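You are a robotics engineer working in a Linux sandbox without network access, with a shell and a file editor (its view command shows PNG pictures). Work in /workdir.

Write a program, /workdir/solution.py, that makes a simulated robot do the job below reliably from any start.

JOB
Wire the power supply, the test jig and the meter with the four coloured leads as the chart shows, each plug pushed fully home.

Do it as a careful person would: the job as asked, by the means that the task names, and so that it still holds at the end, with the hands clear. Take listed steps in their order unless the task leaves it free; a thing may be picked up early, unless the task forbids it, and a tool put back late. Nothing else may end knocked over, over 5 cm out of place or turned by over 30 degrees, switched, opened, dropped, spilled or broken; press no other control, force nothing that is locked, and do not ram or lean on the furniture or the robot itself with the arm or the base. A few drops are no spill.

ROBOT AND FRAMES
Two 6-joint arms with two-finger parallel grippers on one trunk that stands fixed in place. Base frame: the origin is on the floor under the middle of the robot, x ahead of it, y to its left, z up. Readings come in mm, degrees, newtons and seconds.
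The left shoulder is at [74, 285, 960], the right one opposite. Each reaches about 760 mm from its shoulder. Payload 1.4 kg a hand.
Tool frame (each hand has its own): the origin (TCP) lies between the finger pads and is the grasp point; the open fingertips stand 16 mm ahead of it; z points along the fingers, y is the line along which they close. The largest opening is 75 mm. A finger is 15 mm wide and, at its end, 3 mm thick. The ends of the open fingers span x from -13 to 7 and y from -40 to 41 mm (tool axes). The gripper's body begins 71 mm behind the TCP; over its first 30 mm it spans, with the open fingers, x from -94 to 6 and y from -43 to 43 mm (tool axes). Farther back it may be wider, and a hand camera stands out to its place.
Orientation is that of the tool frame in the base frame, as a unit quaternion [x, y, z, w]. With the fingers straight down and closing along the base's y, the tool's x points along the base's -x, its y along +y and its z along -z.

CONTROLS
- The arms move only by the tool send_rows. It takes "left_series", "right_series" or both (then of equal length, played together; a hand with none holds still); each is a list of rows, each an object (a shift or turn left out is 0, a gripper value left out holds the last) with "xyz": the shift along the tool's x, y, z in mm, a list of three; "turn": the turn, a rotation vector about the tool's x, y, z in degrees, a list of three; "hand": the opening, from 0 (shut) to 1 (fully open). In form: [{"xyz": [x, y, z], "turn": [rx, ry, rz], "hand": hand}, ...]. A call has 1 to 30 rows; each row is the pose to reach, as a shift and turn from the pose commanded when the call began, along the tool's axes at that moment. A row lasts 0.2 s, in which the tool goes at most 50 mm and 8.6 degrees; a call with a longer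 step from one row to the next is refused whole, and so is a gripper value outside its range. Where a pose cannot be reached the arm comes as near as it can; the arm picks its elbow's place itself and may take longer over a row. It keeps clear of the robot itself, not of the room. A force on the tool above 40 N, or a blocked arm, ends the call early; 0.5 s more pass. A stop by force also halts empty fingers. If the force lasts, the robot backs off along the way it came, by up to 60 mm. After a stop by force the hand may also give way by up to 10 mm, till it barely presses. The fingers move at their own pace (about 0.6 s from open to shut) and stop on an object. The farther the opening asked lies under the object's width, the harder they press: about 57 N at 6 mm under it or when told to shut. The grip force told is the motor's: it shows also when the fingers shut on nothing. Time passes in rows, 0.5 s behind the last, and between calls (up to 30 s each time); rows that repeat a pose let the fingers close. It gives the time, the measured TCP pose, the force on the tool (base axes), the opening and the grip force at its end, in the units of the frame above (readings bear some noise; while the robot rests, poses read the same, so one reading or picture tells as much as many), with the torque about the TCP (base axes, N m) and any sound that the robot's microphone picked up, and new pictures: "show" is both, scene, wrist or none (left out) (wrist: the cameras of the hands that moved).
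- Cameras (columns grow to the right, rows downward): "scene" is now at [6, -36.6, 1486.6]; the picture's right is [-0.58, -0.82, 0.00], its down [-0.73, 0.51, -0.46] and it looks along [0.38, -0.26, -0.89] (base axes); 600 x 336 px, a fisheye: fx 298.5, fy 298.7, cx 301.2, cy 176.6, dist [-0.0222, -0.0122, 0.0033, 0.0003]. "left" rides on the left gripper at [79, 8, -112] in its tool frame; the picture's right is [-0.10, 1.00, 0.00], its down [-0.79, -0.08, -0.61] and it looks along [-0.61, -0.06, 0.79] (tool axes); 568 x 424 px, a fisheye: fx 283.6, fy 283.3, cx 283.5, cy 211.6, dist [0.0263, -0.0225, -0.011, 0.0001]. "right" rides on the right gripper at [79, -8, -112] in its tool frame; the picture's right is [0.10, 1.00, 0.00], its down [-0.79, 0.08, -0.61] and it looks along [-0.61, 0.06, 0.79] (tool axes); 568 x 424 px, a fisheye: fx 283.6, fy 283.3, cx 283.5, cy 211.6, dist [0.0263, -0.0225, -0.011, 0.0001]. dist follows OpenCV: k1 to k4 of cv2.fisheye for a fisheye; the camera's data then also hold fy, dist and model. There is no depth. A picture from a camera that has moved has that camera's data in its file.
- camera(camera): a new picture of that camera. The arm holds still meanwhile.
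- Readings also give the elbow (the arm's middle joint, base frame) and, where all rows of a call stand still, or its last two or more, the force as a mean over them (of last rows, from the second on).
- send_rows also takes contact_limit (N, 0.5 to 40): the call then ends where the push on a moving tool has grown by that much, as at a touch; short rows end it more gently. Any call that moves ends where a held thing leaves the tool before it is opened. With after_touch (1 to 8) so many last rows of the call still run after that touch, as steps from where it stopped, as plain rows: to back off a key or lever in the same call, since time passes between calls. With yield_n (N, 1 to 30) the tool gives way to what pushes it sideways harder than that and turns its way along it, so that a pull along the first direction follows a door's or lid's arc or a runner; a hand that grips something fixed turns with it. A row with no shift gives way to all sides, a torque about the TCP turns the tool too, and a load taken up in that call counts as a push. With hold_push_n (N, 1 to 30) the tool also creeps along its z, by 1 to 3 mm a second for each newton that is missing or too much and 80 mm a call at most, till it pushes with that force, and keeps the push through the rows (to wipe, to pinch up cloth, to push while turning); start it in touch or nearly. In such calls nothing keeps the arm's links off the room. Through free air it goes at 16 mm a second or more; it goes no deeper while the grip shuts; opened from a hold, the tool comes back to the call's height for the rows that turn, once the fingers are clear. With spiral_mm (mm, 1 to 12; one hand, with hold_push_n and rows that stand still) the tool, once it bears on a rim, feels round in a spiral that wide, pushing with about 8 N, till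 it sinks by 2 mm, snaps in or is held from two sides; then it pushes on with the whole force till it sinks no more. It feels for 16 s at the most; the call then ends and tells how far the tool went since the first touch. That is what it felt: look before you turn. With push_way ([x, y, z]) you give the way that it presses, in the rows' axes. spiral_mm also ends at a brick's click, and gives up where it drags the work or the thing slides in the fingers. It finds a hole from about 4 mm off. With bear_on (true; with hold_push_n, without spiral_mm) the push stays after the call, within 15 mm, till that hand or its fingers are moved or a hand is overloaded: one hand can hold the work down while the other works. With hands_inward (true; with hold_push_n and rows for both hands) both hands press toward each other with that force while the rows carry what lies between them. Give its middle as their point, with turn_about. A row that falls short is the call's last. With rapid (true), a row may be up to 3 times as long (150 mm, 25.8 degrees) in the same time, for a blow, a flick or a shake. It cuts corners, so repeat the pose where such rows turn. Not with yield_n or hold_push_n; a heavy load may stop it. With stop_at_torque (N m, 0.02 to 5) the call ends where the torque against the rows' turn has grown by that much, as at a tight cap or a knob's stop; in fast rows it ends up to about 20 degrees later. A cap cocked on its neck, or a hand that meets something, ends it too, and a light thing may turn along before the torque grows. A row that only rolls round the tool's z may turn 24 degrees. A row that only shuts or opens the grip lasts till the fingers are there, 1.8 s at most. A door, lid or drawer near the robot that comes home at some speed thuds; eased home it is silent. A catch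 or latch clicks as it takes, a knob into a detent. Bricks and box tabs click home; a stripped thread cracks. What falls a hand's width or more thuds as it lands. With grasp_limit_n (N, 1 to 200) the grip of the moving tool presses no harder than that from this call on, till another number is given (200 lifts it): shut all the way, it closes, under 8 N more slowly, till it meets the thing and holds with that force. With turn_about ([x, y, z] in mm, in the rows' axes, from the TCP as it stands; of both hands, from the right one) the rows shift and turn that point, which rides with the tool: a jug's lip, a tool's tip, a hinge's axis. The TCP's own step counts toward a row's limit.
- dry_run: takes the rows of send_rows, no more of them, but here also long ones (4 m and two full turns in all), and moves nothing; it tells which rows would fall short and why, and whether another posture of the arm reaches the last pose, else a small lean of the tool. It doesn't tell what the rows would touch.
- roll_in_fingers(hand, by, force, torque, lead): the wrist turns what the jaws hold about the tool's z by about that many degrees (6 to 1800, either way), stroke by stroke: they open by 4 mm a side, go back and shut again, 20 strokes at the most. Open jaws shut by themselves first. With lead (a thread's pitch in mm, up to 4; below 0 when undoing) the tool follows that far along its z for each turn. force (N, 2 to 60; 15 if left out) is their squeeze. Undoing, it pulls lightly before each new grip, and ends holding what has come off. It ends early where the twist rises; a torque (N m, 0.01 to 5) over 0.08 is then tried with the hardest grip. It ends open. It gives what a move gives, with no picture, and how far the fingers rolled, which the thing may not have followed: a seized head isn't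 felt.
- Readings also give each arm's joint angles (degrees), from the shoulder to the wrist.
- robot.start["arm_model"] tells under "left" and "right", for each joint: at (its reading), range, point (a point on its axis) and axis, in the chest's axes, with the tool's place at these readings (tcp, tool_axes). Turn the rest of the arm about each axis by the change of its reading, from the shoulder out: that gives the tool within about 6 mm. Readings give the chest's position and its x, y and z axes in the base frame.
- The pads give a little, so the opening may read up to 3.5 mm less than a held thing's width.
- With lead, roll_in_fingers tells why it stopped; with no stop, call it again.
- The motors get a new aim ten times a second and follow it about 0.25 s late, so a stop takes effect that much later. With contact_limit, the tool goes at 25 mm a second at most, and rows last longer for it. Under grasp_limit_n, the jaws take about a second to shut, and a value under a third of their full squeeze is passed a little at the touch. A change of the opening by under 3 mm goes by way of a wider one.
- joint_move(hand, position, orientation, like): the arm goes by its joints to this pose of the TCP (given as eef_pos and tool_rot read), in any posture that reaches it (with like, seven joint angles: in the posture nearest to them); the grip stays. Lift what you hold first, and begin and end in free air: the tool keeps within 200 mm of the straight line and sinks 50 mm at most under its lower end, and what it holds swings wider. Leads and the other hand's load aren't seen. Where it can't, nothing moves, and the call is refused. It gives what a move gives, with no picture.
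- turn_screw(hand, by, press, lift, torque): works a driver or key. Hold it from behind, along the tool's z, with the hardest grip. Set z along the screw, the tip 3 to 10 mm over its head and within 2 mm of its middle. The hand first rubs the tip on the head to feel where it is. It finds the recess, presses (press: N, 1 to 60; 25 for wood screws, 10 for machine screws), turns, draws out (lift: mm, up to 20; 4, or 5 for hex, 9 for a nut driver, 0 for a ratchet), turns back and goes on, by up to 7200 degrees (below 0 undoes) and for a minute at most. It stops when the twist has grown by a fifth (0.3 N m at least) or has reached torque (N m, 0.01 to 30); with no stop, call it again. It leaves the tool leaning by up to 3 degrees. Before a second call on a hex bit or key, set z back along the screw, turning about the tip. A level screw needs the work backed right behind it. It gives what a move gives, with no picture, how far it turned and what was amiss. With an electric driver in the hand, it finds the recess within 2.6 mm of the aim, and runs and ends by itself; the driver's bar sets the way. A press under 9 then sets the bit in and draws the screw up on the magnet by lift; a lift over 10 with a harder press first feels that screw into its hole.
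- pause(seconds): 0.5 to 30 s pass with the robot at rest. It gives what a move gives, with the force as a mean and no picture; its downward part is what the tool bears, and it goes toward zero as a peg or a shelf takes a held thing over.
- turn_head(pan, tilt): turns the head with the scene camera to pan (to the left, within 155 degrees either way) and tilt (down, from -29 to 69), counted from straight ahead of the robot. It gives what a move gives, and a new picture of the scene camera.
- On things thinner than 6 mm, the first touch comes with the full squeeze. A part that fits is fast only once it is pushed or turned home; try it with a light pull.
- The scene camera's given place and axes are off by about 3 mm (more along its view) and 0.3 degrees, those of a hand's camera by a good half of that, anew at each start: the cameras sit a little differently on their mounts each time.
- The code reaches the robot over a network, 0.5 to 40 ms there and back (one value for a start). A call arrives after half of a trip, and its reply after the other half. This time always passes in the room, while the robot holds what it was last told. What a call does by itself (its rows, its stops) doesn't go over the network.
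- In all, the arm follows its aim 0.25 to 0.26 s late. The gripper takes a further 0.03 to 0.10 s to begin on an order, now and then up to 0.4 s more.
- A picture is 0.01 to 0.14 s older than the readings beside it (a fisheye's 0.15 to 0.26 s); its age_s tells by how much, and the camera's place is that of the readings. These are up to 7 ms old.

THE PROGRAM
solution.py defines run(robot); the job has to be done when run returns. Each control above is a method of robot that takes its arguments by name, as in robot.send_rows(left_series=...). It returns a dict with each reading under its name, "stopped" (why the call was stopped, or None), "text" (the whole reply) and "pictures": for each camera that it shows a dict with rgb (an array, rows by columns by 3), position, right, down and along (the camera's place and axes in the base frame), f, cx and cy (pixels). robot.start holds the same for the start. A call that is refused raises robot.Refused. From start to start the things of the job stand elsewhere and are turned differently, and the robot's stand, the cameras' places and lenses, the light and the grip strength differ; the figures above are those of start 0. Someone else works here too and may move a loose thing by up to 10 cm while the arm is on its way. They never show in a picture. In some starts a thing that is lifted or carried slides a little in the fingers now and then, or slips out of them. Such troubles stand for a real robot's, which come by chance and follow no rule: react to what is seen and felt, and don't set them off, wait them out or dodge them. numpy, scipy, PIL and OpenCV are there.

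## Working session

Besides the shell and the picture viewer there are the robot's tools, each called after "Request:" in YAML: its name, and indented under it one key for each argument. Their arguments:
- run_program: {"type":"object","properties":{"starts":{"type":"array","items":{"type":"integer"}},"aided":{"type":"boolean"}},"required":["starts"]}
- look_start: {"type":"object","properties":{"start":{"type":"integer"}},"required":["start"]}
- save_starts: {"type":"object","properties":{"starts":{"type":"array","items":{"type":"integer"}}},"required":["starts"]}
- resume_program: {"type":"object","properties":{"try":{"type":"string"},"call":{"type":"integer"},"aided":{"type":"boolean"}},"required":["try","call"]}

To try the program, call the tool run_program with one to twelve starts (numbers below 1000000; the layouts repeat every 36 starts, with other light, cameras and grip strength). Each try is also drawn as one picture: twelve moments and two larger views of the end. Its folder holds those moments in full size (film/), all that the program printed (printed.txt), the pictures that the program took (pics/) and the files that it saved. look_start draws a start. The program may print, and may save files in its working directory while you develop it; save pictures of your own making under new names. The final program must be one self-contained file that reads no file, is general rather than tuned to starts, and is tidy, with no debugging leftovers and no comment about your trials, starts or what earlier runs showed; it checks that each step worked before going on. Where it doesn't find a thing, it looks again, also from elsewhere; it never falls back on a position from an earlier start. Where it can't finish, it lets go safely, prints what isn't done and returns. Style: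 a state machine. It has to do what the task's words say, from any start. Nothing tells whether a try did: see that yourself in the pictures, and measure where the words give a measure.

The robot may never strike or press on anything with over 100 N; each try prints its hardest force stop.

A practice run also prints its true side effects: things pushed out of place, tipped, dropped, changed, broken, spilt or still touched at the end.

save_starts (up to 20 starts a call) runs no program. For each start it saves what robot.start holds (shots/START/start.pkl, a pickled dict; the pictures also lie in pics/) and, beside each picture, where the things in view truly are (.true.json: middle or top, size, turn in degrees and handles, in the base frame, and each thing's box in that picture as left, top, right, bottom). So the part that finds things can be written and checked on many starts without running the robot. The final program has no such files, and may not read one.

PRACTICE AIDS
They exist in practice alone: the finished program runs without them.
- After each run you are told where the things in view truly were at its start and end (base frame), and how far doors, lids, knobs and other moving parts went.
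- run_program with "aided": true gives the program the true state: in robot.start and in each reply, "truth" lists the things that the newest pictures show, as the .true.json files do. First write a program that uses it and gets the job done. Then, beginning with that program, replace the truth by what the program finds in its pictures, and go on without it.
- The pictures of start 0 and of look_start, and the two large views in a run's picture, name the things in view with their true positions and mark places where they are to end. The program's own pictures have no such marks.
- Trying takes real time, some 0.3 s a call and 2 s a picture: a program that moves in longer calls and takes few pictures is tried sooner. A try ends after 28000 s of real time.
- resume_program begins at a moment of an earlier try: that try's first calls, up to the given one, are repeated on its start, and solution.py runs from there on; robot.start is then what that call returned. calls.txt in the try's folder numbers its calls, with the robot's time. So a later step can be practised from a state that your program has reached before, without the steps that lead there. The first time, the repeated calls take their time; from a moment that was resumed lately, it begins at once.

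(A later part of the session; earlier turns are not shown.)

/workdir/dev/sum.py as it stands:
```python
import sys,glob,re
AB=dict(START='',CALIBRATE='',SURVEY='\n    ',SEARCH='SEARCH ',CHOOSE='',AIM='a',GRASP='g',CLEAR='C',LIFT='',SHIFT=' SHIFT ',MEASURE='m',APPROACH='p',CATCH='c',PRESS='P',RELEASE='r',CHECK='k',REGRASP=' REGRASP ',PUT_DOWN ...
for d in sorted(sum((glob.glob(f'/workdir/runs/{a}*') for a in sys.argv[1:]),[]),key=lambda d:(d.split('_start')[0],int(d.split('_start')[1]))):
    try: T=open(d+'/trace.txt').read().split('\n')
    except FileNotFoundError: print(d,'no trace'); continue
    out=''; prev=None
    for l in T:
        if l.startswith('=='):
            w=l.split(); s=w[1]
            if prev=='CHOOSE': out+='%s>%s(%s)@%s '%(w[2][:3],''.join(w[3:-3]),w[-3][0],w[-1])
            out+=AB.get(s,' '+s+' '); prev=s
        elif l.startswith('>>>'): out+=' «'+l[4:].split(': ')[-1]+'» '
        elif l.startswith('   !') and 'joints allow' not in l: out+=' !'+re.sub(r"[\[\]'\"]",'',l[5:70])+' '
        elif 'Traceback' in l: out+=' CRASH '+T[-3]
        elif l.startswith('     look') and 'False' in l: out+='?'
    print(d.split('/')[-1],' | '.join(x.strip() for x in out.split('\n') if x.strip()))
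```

Request:
run_program:
  starts: [32,33,34,35,108,111,115,116,117,118,119,120]
  aided: true

```text
start 32: the program ran to its end; ended at 699 s after 393 calls; force stops 0; side effects: none; picture: runs/033_start32/film.png
truly, at the start (base frame, mm): black test lead middle [341.0, 269.0, 743.0]; black plug middle [471.0, 303.0, 746.0], turned -109.0 degrees; black plug middle [422.0, 162.0, 746.0], turned -109.0 degrees; red test lead middle [354.0, 55.0, 743.0]; red plug middle [476.0, 110.0, 746.0], turned -100.0 degrees; red plug middle [450.0, -38.0, 746.0], turned -100.0 degrees; blue test lead middle [314.0, -73.0, 744.0]; blue plug middle [428.0, 0.0, 746.0], turned -91.0 degrees; blue plug middle [424.0, -150.0, 746.0], turned -92.0 degrees; yellow test lead middle [366.0, -318.0, 743.0]; yellow plug middle [475.0, -240.0, 746.0], turned -88.0 degrees; yellow plug middle [479.0, -390.0, 746.0], turned -88.0 degrees; spool of purple wire middle [545.0, -510.0, 763.0], turned -90.0 degrees
truly, at the end (base frame, mm): black test lead middle [417.0, 138.0, 761.0]; black plug middle [523.0, 225.0, 785.0], turned -90.0 degrees; black plug middle [523.0, 50.0, 785.0], turned -90.0 degrees; red test lead middle [425.0, 53.0, 757.0]; red plug middle [523.0, 169.0, 785.0], turned -88.0 degrees; red plug middle [523.0, -1.0, 785.0], turned -89.0 degrees; blue test lead middle [424.0, -256.0, 760.0]; blue plug middle [523.0, -150.0, 785.0], turned -90.0 degrees; blue plug middle [523.0, -380.0, 785.0], turned -90.0 degrees; yellow test lead middle [422.0, -163.0, 760.0]; yellow plug middle [523.0, -50.0, 785.0], turned -90.0 degrees; yellow plug middle [523.0, -270.0, 785.0], turned -90.0 degrees; spool of purple wire middle [545.0, -510.0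, 763.0], turned -90.0 degrees; carton of cable ties middle [545.0, 495.0, 760.0], turned -93.0 degrees; spool of grey wire middle [545.0, -595.0, 763.0], turned -90.0 degrees; carton of crimps middle [545.0, 410.0, 760.0], turned -91.0 degrees

start 33: the program ran to its end; ended at 692 s after 393 calls; force stops 0; side effects: none; picture: runs/033_start33/film.png
truly, at the start (base frame, mm): black test lead middle [349.0, 399.0, 743.0]; black plug middle [470.0, 457.0, 746.0], turned -99.0 degrees; black plug middle [448.0, 308.0, 746.0], turned -99.0 degrees; red test lead middle [357.0, 187.0, 743.0]; red plug middle [479.0, 244.0, 746.0], turned -99.0 degrees; red plug middle [456.0, 95.0, 746.0], turned -99.0 degrees; blue test lead middle [297.0, -19.0, 743.0]; blue plug middle [420.0, 36.0, 746.0], turned -100.0 degrees; blue plug middle [393.0, -112.0, 746.0], turned -100.0 degrees; yellow test lead middle [317.0, -267.0, 743.0]; yellow plug middle [421.0, -182.0, 746.0], turned -85.0 degrees; yellow plug middle [434.0, -332.0, 746.0], turned -85.0 degrees; spool of purple wire middle [545.0, -410.0, 763.0], turned -90.0 degrees; spool of grey wire middle [545.0, -495.0, 763.0], turned -90.0 degrees; spool of green wire middle [630.0, -410.0, 763.0], turned -90.0 degrees; spool of orange wire middle [630.0, -495.0, 763.0], turned -90.0 degrees
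truly, at the end (base frame, mm): black test lead middle [419.0, 230.0, 761.0]; black plug middle [523.0, 325.0, 785.0], turned -90.0 degrees; black plug middle [523.0, 150.0, 785.0], turned -90.0 degrees; red test lead middle [422.0, 206.0, 761.0]; red plug middle [523.0, 270.0, 785.0], turned -90.0 degrees; red plug middle [523.0, 100.0, 785.0], turned -90.0 degrees; blue test lead middle [424.0, -163.0, 759.0]; blue plug middle [523.0, -50.0, 785.0], turned -90.0 degrees; blue plug middle [523.0, -280.0, 785.0], turned -90.0 degrees; yellow test lead middle [422.0, -63.0, 760.0]; yellow plug middle [523.0, 50.0, 785.0], turned -90.0 degrees; yellow plug middle [523.0, -170.0, 785.0], turned -90.0 degrees; carton of crimps middle [545.0, 510.0, 760.0], turned -91.0 degrees; spool of grey wire middle [545.0, -495.0, 763.0], turned -90.0 degrees; carton of cable ties middle [545.0, 595.0, 760.0], turned -93.0 degrees; spool of purple wire middle [545.0, -410.0, 763.0], turned -90.0 degrees

start 34: the program ran to its end; ended at 802 s after 444 calls; force stops 0; side effects: none; picture: runs/033_start34/film.png
truly, at the start (base frame, mm): black test lead middle [247.0, 189.0, 742.0]; black plug middle [367.0, 253.0, 746.0], turned -95.0 degrees; black plug middle [350.0, 104.0, 746.0], turned -97.0 degrees; red test lead middle [274.0, 115.0, 743.0]; red plug middle [407.0, 157.0, 746.0], turned -105.0 degrees; red plug middle [355.0, 18.0, 746.0], turned -101.0 degrees; blue test lead middle [286.0, 7.0, 743.0]; blue plug middle [407.0, 67.0, 746.0], turned -98.0 degrees; blue plug middle [387.0, -82.0, 746.0], turned -97.0 degrees; yellow test lead middle [332.0, -153.0, 743.0]; yellow plug middle [467.0, -125.0, 746.0], turned -114.0 degrees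; yellow plug middle [405.0, -261.0, 746.0], turned -114.0 degrees
truly, at the end (base frame, mm): black test lead middle [418.0, 183.0, 761.0]; black plug middle [523.0, 275.0, 785.0], turned -90.0 degrees; black plug middle [523.0, 100.0, 785.0], turned -90.0 degrees; red test lead middle [420.0, 153.0, 758.0]; red plug middle [523.0, 220.0, 785.0], turned -90.0 degrees; red plug middle [523.0, 50.0, 785.0], turned -91.0 degrees; blue test lead middle [423.0, -213.0, 760.0]; blue plug middle [523.0, -100.0, 785.0], turned -90.0 degrees; blue plug middle [523.0, -330.0, 785.0], turned -90.0 degrees; yellow test lead middle [426.0, -107.0, 760.0]; yellow plug middle [523.0, 0.0, 785.0], turned -90.0 degrees; yellow plug middle [523.0, -220.0, 785.0], turned -90.0 degrees; spool of grey wire middle [545.0, -545.0, 763.0], turned -90.0 degrees; carton of cable ties middle [545.0, 545.0, 760.0], turned -93.0 degrees; spool of purple wire middle [545.0, -460.0, 763.0], turned -90.0 degrees; carton of crimps middle [545.0, 460.0, 760.0], turned -91.0 degrees

start 35: the program ran to its end; ended at 682 s after 381 calls; force stops 0; side effects: none; picture: runs/033_start35/film.png
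truly, at the start (base frame, mm): black test lead middle [328.0, 224.0, 744.0]; black plug middle [464.0, 234.0, 746.0], turned -121.0 degrees; black plug middle [387.0, 104.0, 746.0], turned -119.0 degrees; red test lead middle [343.0, 121.0, 743.0]; red plug middle [459.0, 189.0, 746.0], turned -94.0 degrees; red plug middle [450.0, 39.0, 746.0], turned -93.0 degrees; blue test lead middle [317.0, -41.0, 744.0]; blue plug middle [451.0, -50.0, 746.0], turned -128.0 degrees; blue plug middle [358.0, -170.0, 746.0], turned -129.0 degrees; yellow test lead middle [308.0, -188.0, 743.0]; yellow plug middle [417.0, -108.0, 746.0], turned -88.0 degrees; yellow plug middle [421.0, -258.0, 746.0], turned -88.0 degrees
truly, at the end (base frame, mm): black test lead middle [418.0, 183.0, 761.0]; black plug middle [523.0, 275.0, 785.0], turned -90.0 degrees; black plug middle [523.0, 100.0, 785.0], turned -90.0 degrees; red test lead middle [420.0, 151.0, 759.0]; red plug middle [523.0, 220.0, 785.0], turned -90.0 degrees; red plug middle [523.0, 50.0, 785.0], turned -90.0 degrees; blue test lead middle [424.0, -214.0, 759.0]; blue plug middle [523.0, -100.0, 785.0], turned -90.0 degrees; blue plug middle [523.0, -330.0, 785.0], turned -90.0 degrees; yellow test lead middle [424.0, -108.0, 760.0]; yellow plug middle [523.0, 0.0, 785.0], turned -90.0 degrees; yellow plug middle [523.0, -220.0, 785.0], turned -90.0 degrees; spool of grey wire middle [545.0, -545.0, 763.0], turned -90.0 degrees; carton of cable ties middle [545.0, 545.0, 760.0], turned -93.0 degrees; spool of purple wire middle [545.0, -460.0, 763.0], turned -90.0 degrees; carton of crimps middle [545.0, 460.0, 760.0], turned -91.0 degrees

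start 108: the program ran to its end; ended at 695 s after 461 calls; force stops 0; side effects: none; picture: runs/033_start108/film.png
truly, at the start (base frame, mm): black test lead middle [229.0, 21.0, 735.0]; black plug middle [291.0, 138.0, 746.0], turned -62.0 degrees; black plug middle [362.0, 6.0, 747.0], turned -62.0 degrees; red test lead middle [284.0, -103.0, 743.0]; red plug middle [404.0, -43.0, 746.0], turned -96.0 degrees; red plug middle [384.0, -192.0, 747.0], turned -98.0 degrees; blue test lead middle [352.0, -237.0, 743.0]; blue plug middle [420.0, -121.0, 746.0], turned -65.0 degrees; blue plug middle [486.0, -255.0, 746.0], turned -64.0 degrees; yellow test lead middle [319.0, -383.0, 743.0]; yellow plug middle [452.0, -362.0, 746.0], turned -115.0 degrees; yellow plug middle [389.0, -498.0, 746.0], turned -115.0 degrees
truly, at the end (base frame, mm): black test lead middle [417.0, 86.0, 761.0]; black plug middle [523.0, 175.0, 785.0], turned -90.0 degrees; black plug middle [523.0, 0.0, 785.0], turned -90.0 degrees; red test lead middle [416.0, 37.0, 763.0]; red plug middle [523.0, 120.0, 785.0], turned -90.0 degrees; red plug middle [523.0, -50.0, 785.0], turned -90.0 degrees; blue test lead middle [427.0, -304.0, 758.0]; blue plug middle [523.0, -200.0, 785.0], turned -90.0 degrees; blue plug middle [523.0, -430.0, 785.0], turned -90.0 degrees; yellow test lead middle [428.0, -230.0, 760.0]; yellow plug middle [523.0, -101.0, 785.0], turned -89.0 degrees; yellow plug middle [523.0, -320.0, 785.0], turned -90.0 degrees; spool of purple wire middle [545.0, -560.0, 763.0], turned -90.0 degrees; carton of cable ties middle [545.0, 445.0, 760.0], turned -93.0 degrees; spool of grey wire middle [545.0, -645.0, 763.0], turned -90.0 degrees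; carton of crimps middle [545.0, 360.0, 760.0], turned -91.0 degrees

start 111: the program ran to its end; ended at 660 s after 371 calls; force stops 0; side effects: none; picture: runs/033_start111/film.png
truly, at the start (base frame, mm): black test lead middle [368.0, 188.0, 744.0]; black plug middle [486.0, 254.0, 746.0], turned -95.0 degrees; black plug middle [473.0, 105.0, 746.0], turned -95.0 degrees; red test lead middle [324.0, 72.0, 743.0]; red plug middle [417.0, 169.0, 746.0], turned -78.0 degrees; red plug middle [449.0, 23.0, 746.0], turned -78.0 degrees; blue test lead middle [340.0, -121.0, 743.0]; blue plug middle [431.0, -23.0, 746.0], turned -77.0 degrees; blue plug middle [466.0, -169.0, 746.0], turned -77.0 degrees; yellow test lead middle [296.0, -306.0, 743.0]; yellow plug middle [382.0, -202.0, 746.0], turned -74.0 degrees; yellow plug middle [424.0, -346.0, 746.0], turned -74.0 degrees
truly, at the end (base frame, mm): black test lead middle [418.0, 186.0, 762.0]; black plug middle [523.0, 275.0, 785.0], turned -90.0 degrees; black plug middle [523.0, 100.0, 785.0], turned -90.0 degrees; red test lead middle [418.0, 146.0, 759.0]; red plug middle [523.0, 220.0, 785.0], turned -90.0 degrees; red plug middle [523.0, 50.0, 785.0], turned -90.0 degrees; blue test lead middle [424.0, -213.0, 759.0]; blue plug middle [523.0, -100.0, 785.0], turned -90.0 degrees; blue plug middle [523.0, -330.0, 785.0], turned -90.0 degrees; yellow test lead middle [422.0, -113.0, 760.0]; yellow plug middle [523.0, 0.0, 785.0], turned -90.0 degrees; yellow plug middle [523.0, -220.0, 785.0], turned -90.0 degrees; carton of cable ties middle [545.0, 545.0, 760.0], turned -93.0 degrees; carton of crimps middle [545.0, 460.0, 760.0], turned -91.0 degrees; spool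 of grey wire middle [545.0, -545.0, 763.0], turned -90.0 degrees; spool of purple wire middle [545.0, -460.0, 763.0], turned -90.0 degrees

start 115: the program ran to its end; ended at 794 s after 540 calls; force stops 0; side effects: none; picture: runs/033_start115/film.png
truly, at the start (base frame, mm): black test lead middle [283.0, 316.0, 743.0]; black plug middle [346.0, 435.0, 746.0], turned -62.0 degrees; black plug middle [417.0, 303.0, 746.0], turned -62.0 degrees; red test lead middle [241.0, 111.0, 744.0]; red plug middle [335.0, 211.0, 746.0], turned -78.0 degrees; red plug middle [365.0, 63.0, 746.0], turned -75.0 degrees; blue test lead middle [244.0, 96.0, 743.0]; blue plug middle [377.0, 117.0, 746.0], turned -117.0 degrees; blue plug middle [312.0, -19.0, 746.0], turned -116.0 degrees; yellow test lead middle [301.0, -192.0, 743.0]; yellow plug middle [435.0, -189.0, 746.0], turned -123.0 degrees; yellow plug middle [353.0, -315.0, 746.0], turned -123.0 degrees; carton of crimps middle [495.0, 510.0, 760.0], turned -91.0 degrees
truly, at the end (base frame, mm): black test lead middle [369.0, 232.0, 761.0]; black plug middle [473.0, 325.0, 785.0], turned -90.0 degrees; black plug middle [473.0, 150.0, 785.0], turned -90.0 degrees; red test lead middle [370.0, 203.0, 760.0]; red plug middle [473.0, 270.0, 785.0], turned -90.0 degrees; red plug middle [473.0, 100.0, 785.0], turned -90.0 degrees; blue test lead middle [377.0, -153.0, 758.0]; blue plug middle [473.0, -50.0, 785.0], turned -90.0 degrees; blue plug middle [473.0, -280.0, 785.0], turned -90.0 degrees; yellow test lead middle [378.0, -80.0, 761.0]; yellow plug middle [473.0, 50.0, 785.0], turned -89.0 degrees; yellow plug middle [473.0, -170.0, 785.0], turned -90.0 degrees; carton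 of crimps middle [495.0, 510.0, 760.0], turned -91.0 degrees; spool of grey wire middle [495.0, -495.0, 763.0], turned -90.0 degrees; carton of cable ties middle [495.0, 595.0, 760.0], turned -93.0 degrees; spool of purple wire middle [495.0, -410.0, 763.0], turned -90.0 degrees

start 116: the program ran to its end; ended at 696 s after 382 calls; force stops 0; side effects: none; picture: runs/033_start116/film.png
truly, at the start (base frame, mm): black test lead middle [305.0, 256.0, 743.0]; black plug middle [378.0, 369.0, 746.0], turned -67.0 degrees; black plug middle [438.0, 231.0, 746.0], turned -67.0 degrees; red test lead middle [291.0, 28.0, 744.0]; red plug middle [417.0, 73.0, 746.0], turned -104.0 degrees; red plug middle [380.0, -73.0, 746.0], turned -104.0 degrees; blue test lead middle [333.0, -100.0, 744.0]; blue plug middle [456.0, -43.0, 746.0], turned -100.0 degrees; blue plug middle [429.0, -191.0, 746.0], turned -95.0 degrees; yellow test lead middle [339.0, -245.0, 743.0]; yellow plug middle [418.0, -135.0, 746.0], turned -69.0 degrees; yellow plug middle [470.0, -276.0, 746.0], turned -70.0 degrees
truly, at the end (base frame, mm): black test lead middle [417.0, 187.0, 761.0]; black plug middle [523.0, 275.0, 785.0], turned -90.0 degrees; black plug middle [523.0, 100.0, 785.0], turned -90.0 degrees; red test lead middle [416.0, 138.0, 763.0]; red plug middle [523.0, 220.0, 785.0], turned -90.0 degrees; red plug middle [523.0, 50.0, 785.0], turned -90.0 degrees; blue test lead middle [424.0, -213.0, 759.0]; blue plug middle [523.0, -100.0, 785.0], turned -90.0 degrees; blue plug middle [523.0, -330.0, 785.0], turned -90.0 degrees; yellow test lead middle [425.0, -122.0, 760.0]; yellow plug middle [523.0, 0.0, 785.0], turned -90.0 degrees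; yellow plug middle [523.0, -220.0, 785.0], turned -90.0 degrees; spool of grey wire middle [545.0, -545.0, 763.0], turned -90.0 degrees; spool of purple wire middle [545.0, -460.0, 763.0], turned -90.0 degrees; carton of cable ties middle [545.0, 545.0, 760.0], turned -93.0 degrees; carton of crimps middle [545.0, 460.0, 760.0], turned -91.0 degrees

start 117: the program ran to its end; ended at 807 s after 457 calls; force stops 0; side effects: none; picture: runs/033_start117/film.png
truly, at the start (base frame, mm): black test lead middle [369.0, 344.0, 743.0]; black plug middle [494.0, 393.0, 746.0], turned -103.0 degrees; black plug middle [461.0, 246.0, 746.0], turned -103.0 degrees; red test lead middle [303.0, 113.0, 744.0]; red plug middle [411.0, 193.0, 746.0], turned -87.0 degrees; red plug middle [418.0, 43.0, 746.0], turned -87.0 degrees; blue test lead middle [351.0, 20.0, 743.0]; blue plug middle [485.0, 24.0, 746.0], turned -123.0 degrees; blue plug middle [404.0, -103.0, 746.0], turned -123.0 degrees; yellow test lead middle [343.0, -245.0, 743.0]; yellow plug middle [473.0, -212.0, 746.0], turned -110.0 degrees; yellow plug middle [422.0, -353.0, 746.0], turned -110.0 degrees
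truly, at the end (base frame, mm): black test lead middle [419.0, 182.0, 761.0]; black plug middle [523.0, 275.0, 785.0], turned -90.0 degrees; black plug middle [523.0, 100.0, 785.0], turned -90.0 degrees; red test lead middle [421.0, 154.0, 760.0]; red plug middle [523.0, 220.0, 785.0], turned -90.0 degrees; red plug middle [523.0, 50.0, 785.0], turned -90.0 degrees; blue test lead middle [463.0, -199.0, 770.0]; blue plug middle [523.0, -100.0, 785.0], turned -90.0 degrees; blue plug middle [522.0, -330.0, 785.0], turned -92.0 degrees; yellow test lead middle [423.0, -114.0, 759.0]; yellow plug middle [523.0, 0.0, 785.0], turned -90.0 degrees; yellow plug middle [523.0, -220.0, 785.0], turned -90.0 degrees; carton of cable ties middle [545.0, 545.0, 760.0], turned -93.0 degrees; carton of crimps middle [545.0, 460.0, 760.0], turned -91.0 degrees; spool of grey wire middle [545.0, -545.0, 763.0], turned -90.0 degrees; spool of purple wire middle [545.0, -460.0, 763.0], turned -90.0 degrees

start 118: the program ran to its end; ended at 755 s after 413 calls; force stops 0; side effects: none; picture: runs/033_start118/film.png
truly, at the start (base frame, mm): black test lead middle [339.0, 222.0, 743.0]; black plug middle [425.0, 326.0, 746.0], turned -74.0 degrees; black plug middle [467.0, 182.0, 746.0], turned -72.0 degrees; red test lead middle [316.0, 133.0, 744.0]; red plug middle [387.0, 245.0, 746.0], turned -67.0 degrees; red plug middle [450.0, 108.0, 746.0], turned -67.0 degrees; blue test lead middle [274.0, -1.0, 743.0]; blue plug middle [343.0, 115.0, 747.0], turned -65.0 degrees; blue plug middle [406.0, -21.0, 746.0], turned -65.0 degrees; yellow test lead middle [330.0, -204.0, 743.0]; yellow plug middle [464.0, -207.0, 746.0], turned -125.0 degrees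; yellow plug middle [378.0, -330.0, 746.0], turned -125.0 degrees
truly, at the end (base frame, mm): black test lead middle [417.0, 237.0, 760.0]; black plug middle [523.0, 325.0, 785.0], turned -90.0 degrees; black plug middle [523.0, 150.0, 785.0], turned -90.0 degrees; red test lead middle [416.0, 183.0, 761.0]; red plug middle [523.0, 270.0, 785.0], turned -90.0 degrees; red plug middle [523.0, 100.0, 785.0], turned -90.0 degrees; blue test lead middle [427.0, -149.0, 760.0]; blue plug middle [523.0, -50.0, 785.0], turned -90.0 degrees; blue plug middle [523.0, -280.0, 785.0], turned -90.0 degrees; yellow test lead middle [427.0, -80.0, 761.0]; yellow plug middle [523.0, 49.0, 785.0], turned -89.0 degrees; yellow plug middle [523.0, -170.0, 785.0], turned -90.0 degrees; spool of grey wire middle [545.0, -495.0, 763.0], turned -90.0 degrees; carton of crimps middle [545.0, 510.0, 760.0], turned -91.0 degrees; carton of cable ties middle [545.0, 595.0, 760.0], turned -93.0 degrees; spool of purple wire middle [545.0, -410.0, 763.0], turned -90.0 degrees

start 119: the program ran to its end; ended at 729 s after 401 calls; force stops 0; side effects: none; picture: runs/033_start119/film.png
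truly, at the start (base frame, mm): black test lead middle [356.0, 283.0, 743.0]; black plug middle [445.0, 383.0, 746.0], turned -75.0 degrees; black plug middle [483.0, 238.0, 746.0], turned -75.0 degrees; red test lead middle [360.0, 85.0, 744.0]; red plug middle [465.0, 168.0, 746.0], turned -86.0 degrees; red plug middle [476.0, 18.0, 746.0], turned -86.0 degrees; blue test lead middle [334.0, 65.0, 743.0]; blue plug middle [468.0, 67.0, 746.0], turned -123.0 degrees; blue plug middle [386.0, -59.0, 746.0], turned -123.0 degrees; yellow test lead middle [284.0, -136.0, 743.0]; yellow plug middle [419.0, -136.0, 746.0], turned -124.0 degrees; yellow plug middle [335.0, -260.0, 746.0], turned -124.0 degrees; carton of crimps middle [545.0, 460.0, 760.0], turned -91.0 degrees; carton of cable ties middle [545.0, 545.0, 760.0], turned -93.0 degrees; carton of ferrules middle [630.0, 460.0, 770.0], turned -87.0 degrees; carton of test clips middle [630.0, 545.0, 770.0], turned -89.0 degrees
truly, at the end (base frame, mm): black test lead middle [417.0, 187.0, 761.0]; black plug middle [523.0, 275.0, 785.0], turned -90.0 degrees; black plug middle [523.0, 100.0, 785.0], turned -90.0 degrees; red test lead middle [418.0, 139.0, 759.0]; red plug middle [523.0, 220.0, 785.0], turned -90.0 degrees; red plug middle [523.0, 50.0, 785.0], turned -90.0 degrees; blue test lead middle [427.0, -199.0, 760.0]; blue plug middle [523.0, -100.0, 785.0], turned -90.0 degrees; blue plug middle [523.0, -330.0, 785.0], turned -90.0 degrees; yellow test lead middle [431.0, -132.0, 760.0]; yellow plug middle [523.0, 0.0, 785.0], turned -90.0 degrees; yellow plug middle [523.0, -220.0, 785.0], turned -90.0 degrees; spool of grey wire middle [545.0, -545.0, 763.0], turned -90.0 degrees; carton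 of cable ties middle [545.0, 545.0, 760.0], turned -93.0 degrees; spool of purple wire middle [545.0, -460.0, 763.0], turned -90.0 degrees; carton of crimps middle [545.0, 460.0, 760.0], turned -91.0 degrees

start 120: the program ran to its end; ended at 729 s after 454 calls; force stops 0; side effects: none; picture: runs/033_start120/film.png
truly, at the start (base frame, mm): black test lead middle [290.0, 398.0, 743.0]; black plug middle [393.0, 475.0, 746.0], turned -87.0 degrees; black plug middle [411.0, 327.0, 746.0], turned -92.0 degrees; red test lead middle [275.0, 226.0, 743.0]; red plug middle [409.0, 265.0, 746.0], turned -101.0 degrees; red plug middle [356.0, 126.0, 746.0], turned -109.0 degrees; blue test lead middle [302.0, -13.0, 743.0]; blue plug middle [428.0, 35.0, 746.0], turned -103.0 degrees; blue plug middle [394.0, -111.0, 746.0], turned -103.0 degrees; yellow test lead middle [235.0, -317.0, 743.0]; yellow plug middle [300.0, -199.0, 746.0], turned -63.0 degrees; yellow plug middle [368.0, -333.0, 746.0], turned -63.0 degrees
truly, at the end (base frame, mm): black test lead middle [370.0, 229.0, 761.0]; black plug middle [473.0, 325.0, 785.0], turned -90.0 degrees; black plug middle [473.0, 150.0, 785.0], turned -90.0 degrees; red test lead middle [372.0, 207.0, 761.0]; red plug middle [473.0, 270.0, 785.0], turned -90.0 degrees; red plug middle [473.0, 100.0, 785.0], turned -91.0 degrees; blue test lead middle [374.0, -163.0, 759.0]; blue plug middle [473.0, -50.0, 785.0], turned -90.0 degrees; blue plug middle [473.0, -280.0, 785.0], turned -90.0 degrees; yellow test lead middle [371.0, -67.0, 767.0]; yellow plug middle [473.0, -170.0, 785.0], turned 90.0 degrees; yellow plug middle [473.0, 50.0, 785.0], turned -90.0 degrees; spool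 of grey wire middle [495.0, -495.0, 763.0], turned -90.0 degrees; carton of crimps middle [495.0, 510.0, 760.0], turned -91.0 degrees; carton of cable ties middle [495.0, 595.0, 760.0], turned -93.0 degrees; spool of purple wire middle [495.0, -410.0, 763.0], turned -90.0 degrees
```

```bash
cd /workdir; python3 dev/sum.py 033
```

```text
033_start32 bla>IN-(l)@21 agmppcPrk | bla>0V(l)@58 agmpppcPrk | red>24V(l)@100 agmppcPrk | red>IN+(r)@139 agmpppcPrk | blu>COM(r)@179 agmpcPrk | blu>C(r)@215 a SHIFT aa SHIFT ?aa SHIFT agmppcPrk | yel>A(r)@296 agmppcPrk | yel>VOLT(r)@333 agmpcPrk | I I I I I I I I I F
033_start33 bla>IN-(l)@21 agmppcPr !50 left hand out of reach, approached as far as the arm can: ro k | bla>0V(l)@60 agmppcPr !89 left hand out of reach, approached as far as the arm can: ro k | red>24V(l)@99 agmppcPr !127 left hand out of reach, approached as far as the arm can: r k | red>IN+(l)@137 agmppcPrk | blu>COM(r)@176 agmpcPrk | blu>C(r)@211 agmpppcPrk | yel>A(r)@251 agCmppppcPr !289 right hand out of reach, approached as far as the arm can:  k | yel>VOLT(r)@299 a SHIFT  !307 stopped in row 4 (right hand): the held thing left the tool  !308 stopped in row 6 (right hand): the held thing left the tool  !309 stopped in row 2 (right hand): the held thing left the tool a SHIFT agmppcPrk | I I I I I I I I I F
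033_start34 bla>0V(l)@21 agmpppcPrk | bla>IN-(l)@63 agmppcPrk | red>24V(l)@103 agCmpcPrk | red>IN+(l)@139 agmppppcPrk | blu>COM(r)@182 a SHIFT  !198 heard: thud a SHIFT agmpppppcPrk | blu>C(r)@263 a SHIFT agCmppcPrk | yel>A(r)@322 a SHIFT ?agmppcPrk | yel>VOLT(r)@379 agCmppcPrk | I I I I I I I I I F
033_start35 bla>0V(l)@21 agmppcPrk | bla>IN-(l)@60 agmppcPrk | red>24V(l)@97 agmpcPrk | red>IN+(l)@134 agmppcPrk | blu>COM(r)@171 agmpcPWpcPrk | blu>C(r)@217 agCmppcPrk | yel>A(r)@256 a SHIFT agmpppcPrk | yel>VOLT(r)@309 agCmpppcPrk | I I I I I I I I I F
033_start108 bla>IN-(l)@21 agmppcPrk | bla>0V(l)@58 a SHIFT agmpppcPrk | red>24V(l)@207 agmpcPrk | red>IN+(r)@242 agCmpppcPrk | blu>COM(r)@285 agmpcPrk | blu>C(r)@319 agmppcPrk | yel>A(r)@357 agmppcPrk | yel>VOLT(r)@394 agCmpcPrk | I I I I I I I I I F
033_start111 bla>0V(l)@21 agmppcPrk | bla>IN-(l)@58 agmpcPrk | red>24V(l)@92 agCmpcPrk | red>IN+(l)@128 agmppcPrk | blu>COM(r)@167 agmpcPrk | blu>C(r)@200 agmppcWpcPrk | yel>A(r)@242 a SHIFT agCmppcPrk | yel>VOLT(r)@294 a SHIFT agmpcPrk | I I I I I I I I I F
033_start115 bla>IN-(l)@21 agmppcPWpcPrk | bla>0V(l)@68 agmpcPrk | red>24V(l)@104 a SHIFT agCmppcPrk | red>IN+(l)@183 agmppppcPrk | blu>COM(r)@227 a SHIFT agmpcWpcPr !345 right hand out of reach, approached as far as the arm can:  k | blu>C(r)@355 agmpcPrk | yel>A(r)@389 agmppcPrk | yel>VOLT(r)@429 a SHIFT a SHIFT a SHIFT agCmppcPrk | I I I I I I I I I F
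033_start116 bla>IN-(l)@21 agmppcPrk | bla>0V(l)@58 agmppcPrk | red>24V(l)@97 agmpcPrk | red>IN+(r)@131 agCmppcPrk | blu>COM(r)@177 agmppcPrk | blu>C(r)@213 agmppcPrk | yel>VOLT(r)@252 agCmpcPrk | yel>A(r)@288 a SHIFT agCmppppppcPrk | I I I I I I I I I F
033_start117 bla>IN-(l)@21 agmppcPrk | bla>0V(l)@58 agmpcPrk | red>24V(l)@92 agCmpcPrk | red>IN+(l)@128 a SHIFT agmppcPrk | blu>COM(r)@179 agmpcPrk | blu>C(r)@212 agmppcPrk | yel>A(r)@249 agmppcPrk | SEARCH yel>VOLT(r)@290 a SHIFT  !298 stopped in row 5 (right hand): the held thing left the tool  !299 stopped in row 5 (right hand): the held thing left the tool  !300 stopped in row 2 (right hand): the held thing left the tool aa SHIFT  !317 stopped in row 2 (right hand): the held thing left the tool  !318 stopped in row 2 (right hand): the held thing left the tool  !319 stopped in row 3 (right hand): the held thing left the tool aa SHIFT  !336 stopped in row 4 (right hand): the held thing left the tool  !337 stopped in row 5 (right hand): the held thing left the tool  !338 stopped in row 2 (right hand): the held thing left the tool aagCmppppppcWpppcWmppcPrk | I I I I I I I I I F
033_start118 bla>IN-(l)@21 agmppcPrk | bla>0V(l)@58 agmpcPrk | red>IN+(l)@92 agmpppcPrk | red>24V(l)@132 a SHIFT agCmpcPrk | blu>COM(r)@188 agmpcPrk | blu>C(l)@221 a SHIFT a SHIFT agmppppcPrk | yel>A(r)@306 agmpppcPrk | yel>VOLT(r)@346 agCmpcPrk | I I I I I I I I I F
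033_start119 bla>IN-(l)@21 agmppcPrk | bla>0V(l)@58 agmpcPrk | red>24V(l)@92 agmpppcPrk | red>IN+(l)@132 agmpcPrk | blu>COM(r)@166 agmpcPrk | blu>C(r)@200 agmppppcPrk | yel>A(r)@244 a SHIFT agCmpppppppppcWpcWmpcPrk | yel>VOLT(r)@334 agmppcPrk | I I I I I I I I I F
033_start120 bla>IN-(l)@21 agmppcPr !50 left hand out of reach, approached as far as the arm can: ro k | bla>0V(l)@60 agmpcPr !88 left hand out of reach, approached as far as the arm can: ro k | red>24V(l)@98 agmpcPr !124 left hand out of reach, approached as far as the arm can: r k | red>IN+(l)@134 agmpcPrk | blu>COM(r)@173 agmpcPrk | blu>C(r)@206 agmpcPrk | yel>A(r)@243 a SHIFT a SHIFT aagmpcPrk | yel>VOLT(r)@367 a SHIFT agmpppcPrk | I I I I I I I I I F
```

View /workdir/runs/033_start117/film.png

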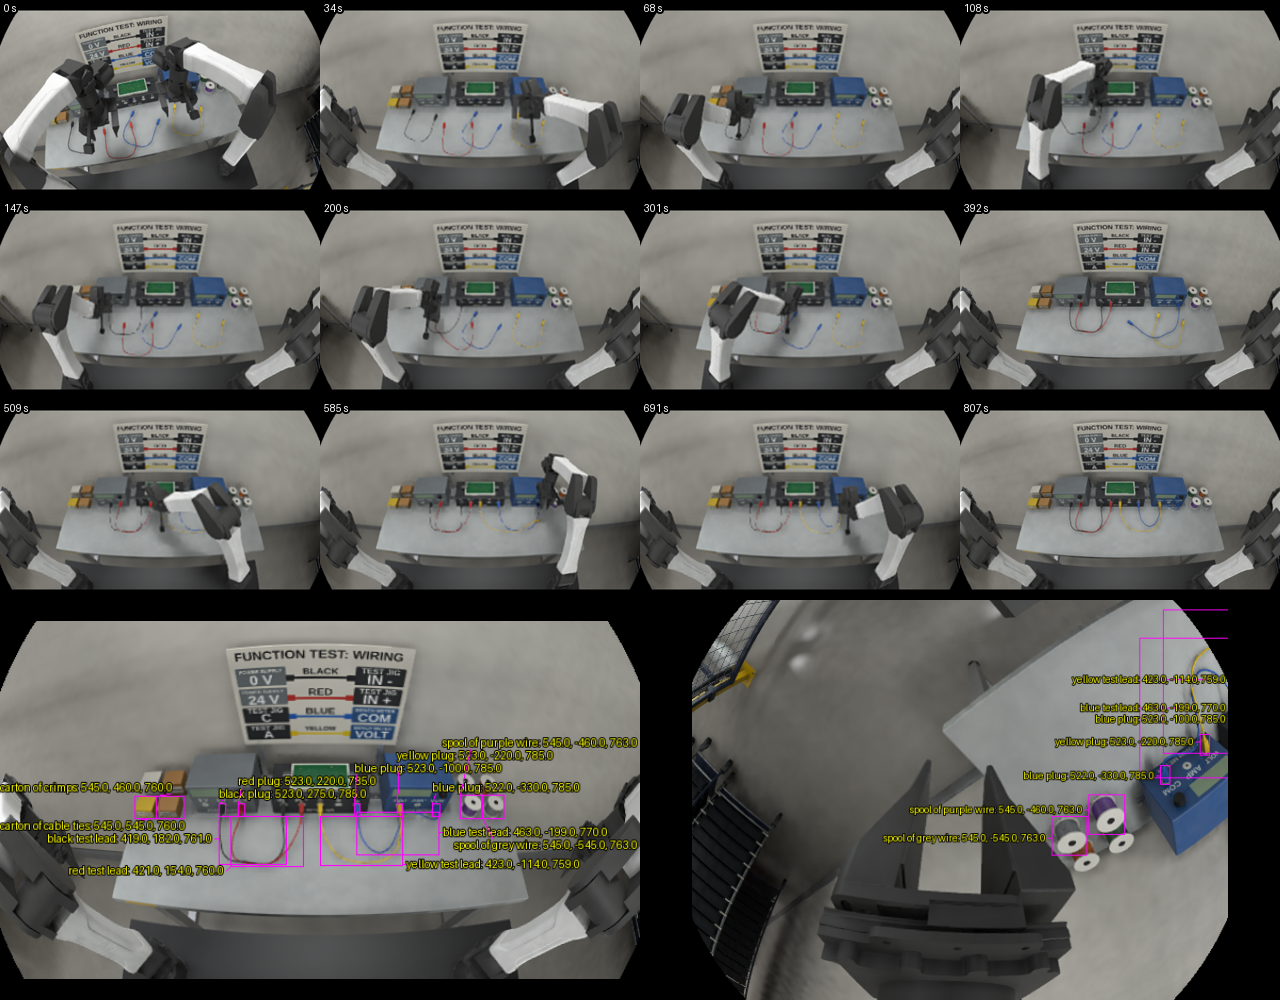

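```bash
cd /workdir; cat dev/seg.sh; dev/seg.sh 033_start117 283 460 200
```

```text
#!/bin/bash
# seg.sh run from to : trace lines between call indices
awk -v a=$2 -v b=$3 '/^==/{i=$NF} i>=a && i<b' /workdir/runs/$1/trace.txt | cut -c1-${4:-200}
== SURVEY yellow A right i 284
   find yellow 0.24[-91 -330 -67] 0.12[-169 -163 97]
   loose {'yellow': []}
== SEARCH yellow A right i 287
     look 289 True [-0.6 -0.2 -0.0 0.0 0.3 -0.0] 
   find yellow 0.51[-92 -329 -67] 0.24[-91 -21 38] 0.23[-63 -2 30] 0.23[-131 -269 135] 0.21[-50 8 -150]
== CHOOSE yellow A right i 290
== AIM yellow VOLT right i 290
     look 292 True [1.1 0.4 -0.6 0.1 -0.2 -0.1] 
   find yellow 0.45[-91 -329 -67] 0.24[-147 -246 135] 0.24[-159 -199 105] 0.21[-157 -146 75] 0.20[-129 -268 127]
   fit_plug yellow [-89.7 -328.7 6.2] hd -63 d [0.5 1.3 0.1] [-0.0 2.9 4.1] share 0.72 loc True
   clutter 71 behind 50 lean -8
== SHIFT yellow VOLT right i 293
     look 296 True [-1.0 -1.2 0.1 -0.1 0.1 -0.1] 
   fit_plug yellow [-89.6 -329.0 6.3] hd -65 d [0.2 -0.1 0.1] [-0.3 -0.9 -1.9] share 0.73 loc True
   lower True 1 [1.3 0.1 -0.2]
   ! 298 ['stopped in row 5 (right hand): the held thing left the tool; the commanded pose is now the measured one']
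   ! 299 ['stopped in row 5 (right hand): the held thing left the tool; the commanded pose is now the measured one']
   ! 300 ['stopped in row 2 (right hand): the held thing left the tool; the commanded pose is now the measured one']
   shifted to [-92 -280 -63]
== AIM yellow VOLT right i 304
     look 306 True [0.7 -0.5 -0.5 -0.1 -0.1 -0.0] 
   find yellow 0.47[-91 -332 -67] 0.28[-153 -207 -75] 0.24[-148 -233 135] 0.23[-153 -139 75] 0.18[-155 -132 -98]
   fit_plug yellow [-91.8 -330.1 6.3] hd -70 d [-1.7 -0.3 0.1] [0.1 1.8 -2.1] share 0.74 loc True
   clutter 73 behind 26 lean -8
== AIM yellow VOLT right i 307
     look 309 True [0.6 0.0 -0.2 0.0 -0.1 0.0] 
   find yellow 0.43[-91 -328 -67] 0.26[-154 -206 -75] 0.24[-147 -235 135] 0.20[-153 -132 75] 0.19[-133 -255 127]
   fit_plug yellow [-91.5 -330.3 6.2] hd -68 d [1.7 -0.9 0.0] [-0.6 1.8 -0.7] share 0.74 loc True
   clutter 64 behind 39 lean -8
== SHIFT yellow VOLT right i 310
     look 313 True [-0.7 -0.4 0.3 0.1 0.1 -0.1] 
   fit_plug yellow [-91.9 -330.7 6.2] hd -71 d [0.2 -0.6 0.0] [0.0 -0.9 -2.6] share 0.63 loc True
   lower True 3 [0.2 -0.4 0.1]
   ! 317 ['stopped in row 2 (right hand): the held thing left the tool; the commanded pose is now the measured one']
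   ! 318 ['stopped in row 2 (right hand): the held thing left the tool; the commanded pose is now the measured one']
   ! 319 ['stopped in row 3 (right hand): the held thing left the tool; the commanded pose is now the measured one']
   shifted to [-90 -281 -68]
== AIM yellow VOLT right i 323
     look 325 True [0.6 -0.1 -0.4 -0.0 -0.1 0.0] 
   find yellow 0.52[-97 -332 -75] 0.23[-148 -227 127] 0.21[-158 -170 97] 0.21[-153 -139 75] 0.18[-125 -265 120]
   fit_plug yellow [-96.5 -331.2 6.4] hd -74 d [-0.8 0.6 0.3] [-2.9 2.3 1.4] share 0.84 loc True
   clutter 70 behind 32 lean -8
== AIM yellow VOLT right i 326
     look 328 True [-0.4 0.0 -1.2 0.0 0.2 -0.0] 
   find yellow 0.45[-97 -332 -75] 0.25[-117 -282 112] 0.23[-146 -231 127] 0.22[-158 -177 97] 0.20[-157 -146 82]
   fit_plug yellow [-96.4 -331.3 6.2] hd -72 d [-0.8 1.0 0.1] [-0.3 3.1 2.6] share 0.77 loc True
   clutter 63 behind 49 lean -8
== SHIFT yellow VOLT right i 329
     look 332 True [-0.2 -0.1 0.8 -0.0 0.0 0.0] 
   fit_plug yellow [-96.8 -331.4 6.3] hd -75 d [-0.1 -0.4 0.2] [0.5 -1.8 -2.2] share 0.70 loc True
   lower True 3 [0.6 -0.0 0.4]
   ! 336 ['stopped in row 4 (right hand): the held thing left the tool; the commanded pose is now the measured one']
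   ! 337 ['stopped in row 5 (right hand): the held thing left the tool; the commanded pose is now the measured one']
   ! 338 ['stopped in row 2 (right hand): the held thing left the tool; the commanded pose is now the measured one']
   shifted to [-91 -282 -72]
== AIM yellow VOLT right i 342
     look 344 True [0.7 0.1 -0.1 0.0 -0.2 0.1] 
   find yellow 0.49[-99 -333 -75] 0.25[-148 -224 127] 0.22[-106 -280 97] 0.22[-155 -178 -83] 0.18[-126 -264 120]
   fit_plug yellow [-100.6 -332.7 6.4] hd -78 d [-0.3 -1.3 0.3] [-3.1 1.6 -2.6] share 0.79 loc True
   clutter 70 behind 43 lean -8
== AIM yellow VOLT right i 345
     look 347 True [-0.5 0.2 -0.8 0.1 0.2 0.0] 
   find yellow 0.51[-101 -332 -83] 0.25[-156 -158 90] 0.23[-121 -280 112] 0.22[-150 -226 135] 0.21[-148 -201 112]
   fit_plug yellow [-100.6 -332.7 6.2] hd -76 d [0.8 0.7 0.0] [-0.7 1.9 6.1] share 0.81 loc True
   clutter 60 behind 56 lean -8
== GRASP yellow VOLT right i 350
     look 351 True [0.9 -1.5 0.6 0.1 -0.4 -0.1] 
   fit_plug yellow [-100.0 -332.9 5.7] hd -78 d [0.4 0.6 -0.5] [2.5 0.1 -1.3] share 0.80 loc True
   lower True 7 [1.3 0.9 0.4]
   held [-0.6 -0.9 -1.4] open 11.9
== CLEAR yellow VOLT right i 360
== LIFT yellow VOLT right i 362
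== MEASURE yellow VOLT right i 363
     look 365 True [0.1 -1.4 1.1 -0.3 -0.2 -0.0] tip [-86.3 -20.8 11.0]
   fit_held yellow tip [-0.0 -0.5 0.5] pitch -0.0 [0.37 0.36 0.80 0.65 0.14 0.44] loc True
     look 367 True [0.1 0.5 0.4 0.0 -0.1 0.1] tip [-38.0 -3.5 -1.9]
== APPROACH yellow VOLT right i 368
     look 370 True [-0.0 0.3 0.1 -0.0 -0.1 0.0] tip [-5.3 -2.9 -2.3]
   tip [-5.3 -3.2 -2.5] seen [-5.3 -2.9 -2.3] open 11.5
== APPROACH yellow VOLT right i 371
     look 373 True [0.0 -0.1 0.1 0.0 -0.1 0.0] tip [-5.0 -1.6 -1.2]
   tip [-5.0 -1.5 -1.3] seen [-5.0 -1.6 -1.2] open 11.5
== APPROACH yellow VOLT right i 374
     look 376 True [-0.0 0.2 -0.0 -0.0 -0.1 0.1] tip [-5.4 -1.7 0.6]
   tip [-5.3 -1.9 0.6] seen [-5.4 -1.7 0.6] open 11.5
== APPROACH yellow VOLT right i 377
     look 379 True [0.0 -0.2 -0.1 0.0 -0.1 -0.0] tip [-5.2 -1.3 1.2]
   tip [-5.2 -1.2 1.2] seen [-5.2 -1.3 1.2] open 11.5
== APPROACH yellow VOLT right i 380
     look 382 True [-0.3 -0.1 -0.1 -0.0 -0.1 0.0] tip [-5.3 -0.9 -0.4]
   tip [-5.1 -0.8 -0.5] seen [-5.3 -0.9 -0.4] open 11.5
== APPROACH yellow VOLT right i 383
     look 385 True [-0.2 0.5 0.1 0.0 -0.1 0.1] tip [-5.0 -0.5 0.1]
   tip [-4.9 -0.9 -0.1] seen [-5.0 -0.5 0.1] open 11.5
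== CATCH yellow VOLT right i 386
   tip [-0.7 -1.1 -4.2] seen [-5.0 -0.5 0.1] open 11.5
== WITHDRAW yellow VOLT right i 387
== APPROACH yellow VOLT right i 388
     look 390 True [-0.1 0.0 0.2 -0.1 -0.1 0.0] tip [-4.3 -1.1 0.8]
   tip [-4.2 -1.1 0.5] seen [-4.3 -1.1 0.8] open 11.5
== APPROACH yellow VOLT right i 391
     look 393 True [0.0 -0.1 -0.1 -0.0 -0.1 0.0] tip [-5.0 -1.1 -1.1]
   tip [-5.0 -1.1 -1.1] seen [-5.0 -1.1 -1.1] open 11.5
== APPROACH yellow VOLT right i 394
     look 396 True [-0.0 -0.2 -0.1 -0.1 -0.1 0.0] tip [-5.3 -0.8 -0.2]
   tip [-5.3 -0.7 -0.2] seen [-5.3 -0.8 -0.2] open 11.5
== CATCH yellow VOLT right i 397
   tip [-0.7 -1.8 -3.6] seen [-5.3 -0.8 -0.2] open 11.5
== WITHDRAW yellow VOLT right i 398
== MEASURE yellow VOLT right i 399
     look 400 True [0.5 -3.1 0.6 -0.5 -0.1 -0.3] tip [-81.7 -12.2 12.2]
   fit_held yellow tip [-0.0 -0.4 -0.3] pitch 0.8 [0.34 0.30 0.83 0.64 0.22 0.36] loc True
     look 402 True [0.1 0.9 0.1 0.2 -0.0 0.1] tip [-37.9 -0.7 -2.0]
== APPROACH yellow VOLT right i 403
     look 405 True [-0.0 0.6 0.2 0.1 -0.1 0.1] tip [-5.4 -0.2 -1.2]
   tip [-5.4 -0.7 -1.4] seen [-5.4 -0.2 -1.2] open 11.5
== APPROACH yellow VOLT right i 406
     look 408 True [-0.1 0.4 0.0 0.1 -0.1 0.1] tip [-4.4 -0.3 0.8]
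   tip [-4.3 -0.7 0.7] seen [-4.4 -0.3 0.8] open 11.5
== CATCH yellow VOLT right i 409
   tip [0.7 -0.8 -0.8] seen [-4.4 -0.3 0.8] open 11.5
== PRESS yellow VOLT right i 410
     F 3 True [1.4 -0.7 -0.1] 
     F 6 True [2.2 -1.1 0.6] 
     F 8 True [7.1 -0.9 2.1] 
     F 10 True [10.0 -1.2 2.8] 
     F 12 True [11.5 -1.0 3.1] 
     F 14 True [15.0 -1.4 3.8] snap
     F 10.0 True [15.5 -1.2 2.7] 
     F 2.0 True [14.2 -1.1 1.8] 
   tip [14.2 -1.1 1.8] seen [-4.4 -0.3 0.8] open 11.5
== RELEASE yellow VOLT right i 418
== CHECK yellow VOLT right i 420
     look 422 True [-1.2 0.4 0.2 0.1 0.4 -0.1] 
   gap VOLT -0.3 True
== SURVEY yellow VOLT right i 423
   loose {'yellow': ['[-92 -329 -67]']}
== INSPECT yellow VOLT right i 423
     look 428 True [-1.4 -0.6 -0.6 -0.2 0.3 -0.1] 
   gap 0 V -0.6 True
== INSPECT black 0 V right i 429
     look 431 True [-0.2 0.2 0.2 -0.2 0.2 -0.1] 
   gap IN - -0.3 True
== INSPECT black IN - right i 432
     look 434 True [-1.2 0.3 -1.2 0.1 0.4 -0.0] 
   gap 24 V -0.4 True
== INSPECT red 24 V right i 435
     look 437 True [0.1 -0.1 0.3 -0.1 0.1 -0.1] 
   gap IN + -0.3 True
== INSPECT red IN + right i 438
     look 442 True [-1.2 1.0 0.0 0.1 0.4 -0.1] 
   gap C -0.1 True
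== INSPECT blue C right i 443
     look 445 True [-1.0 0.0 -0.7 0.0 0.4 0.0] 
   gap COM -0.1 True
== INSPECT blue COM right i 446
     look 450 True [-0.0 -0.2 -0.2 -0.1 0.2 0.1] 
   gap A -0.1 True
== INSPECT yellow A right i 451
     look 455 True [-0.5 0.5 0.2 0.1 0.2 0.1] 
   gap VOLT -0.3 True
== INSPECT yellow VOLT right i 456
== FINISH yellow VOLT right i 456
```

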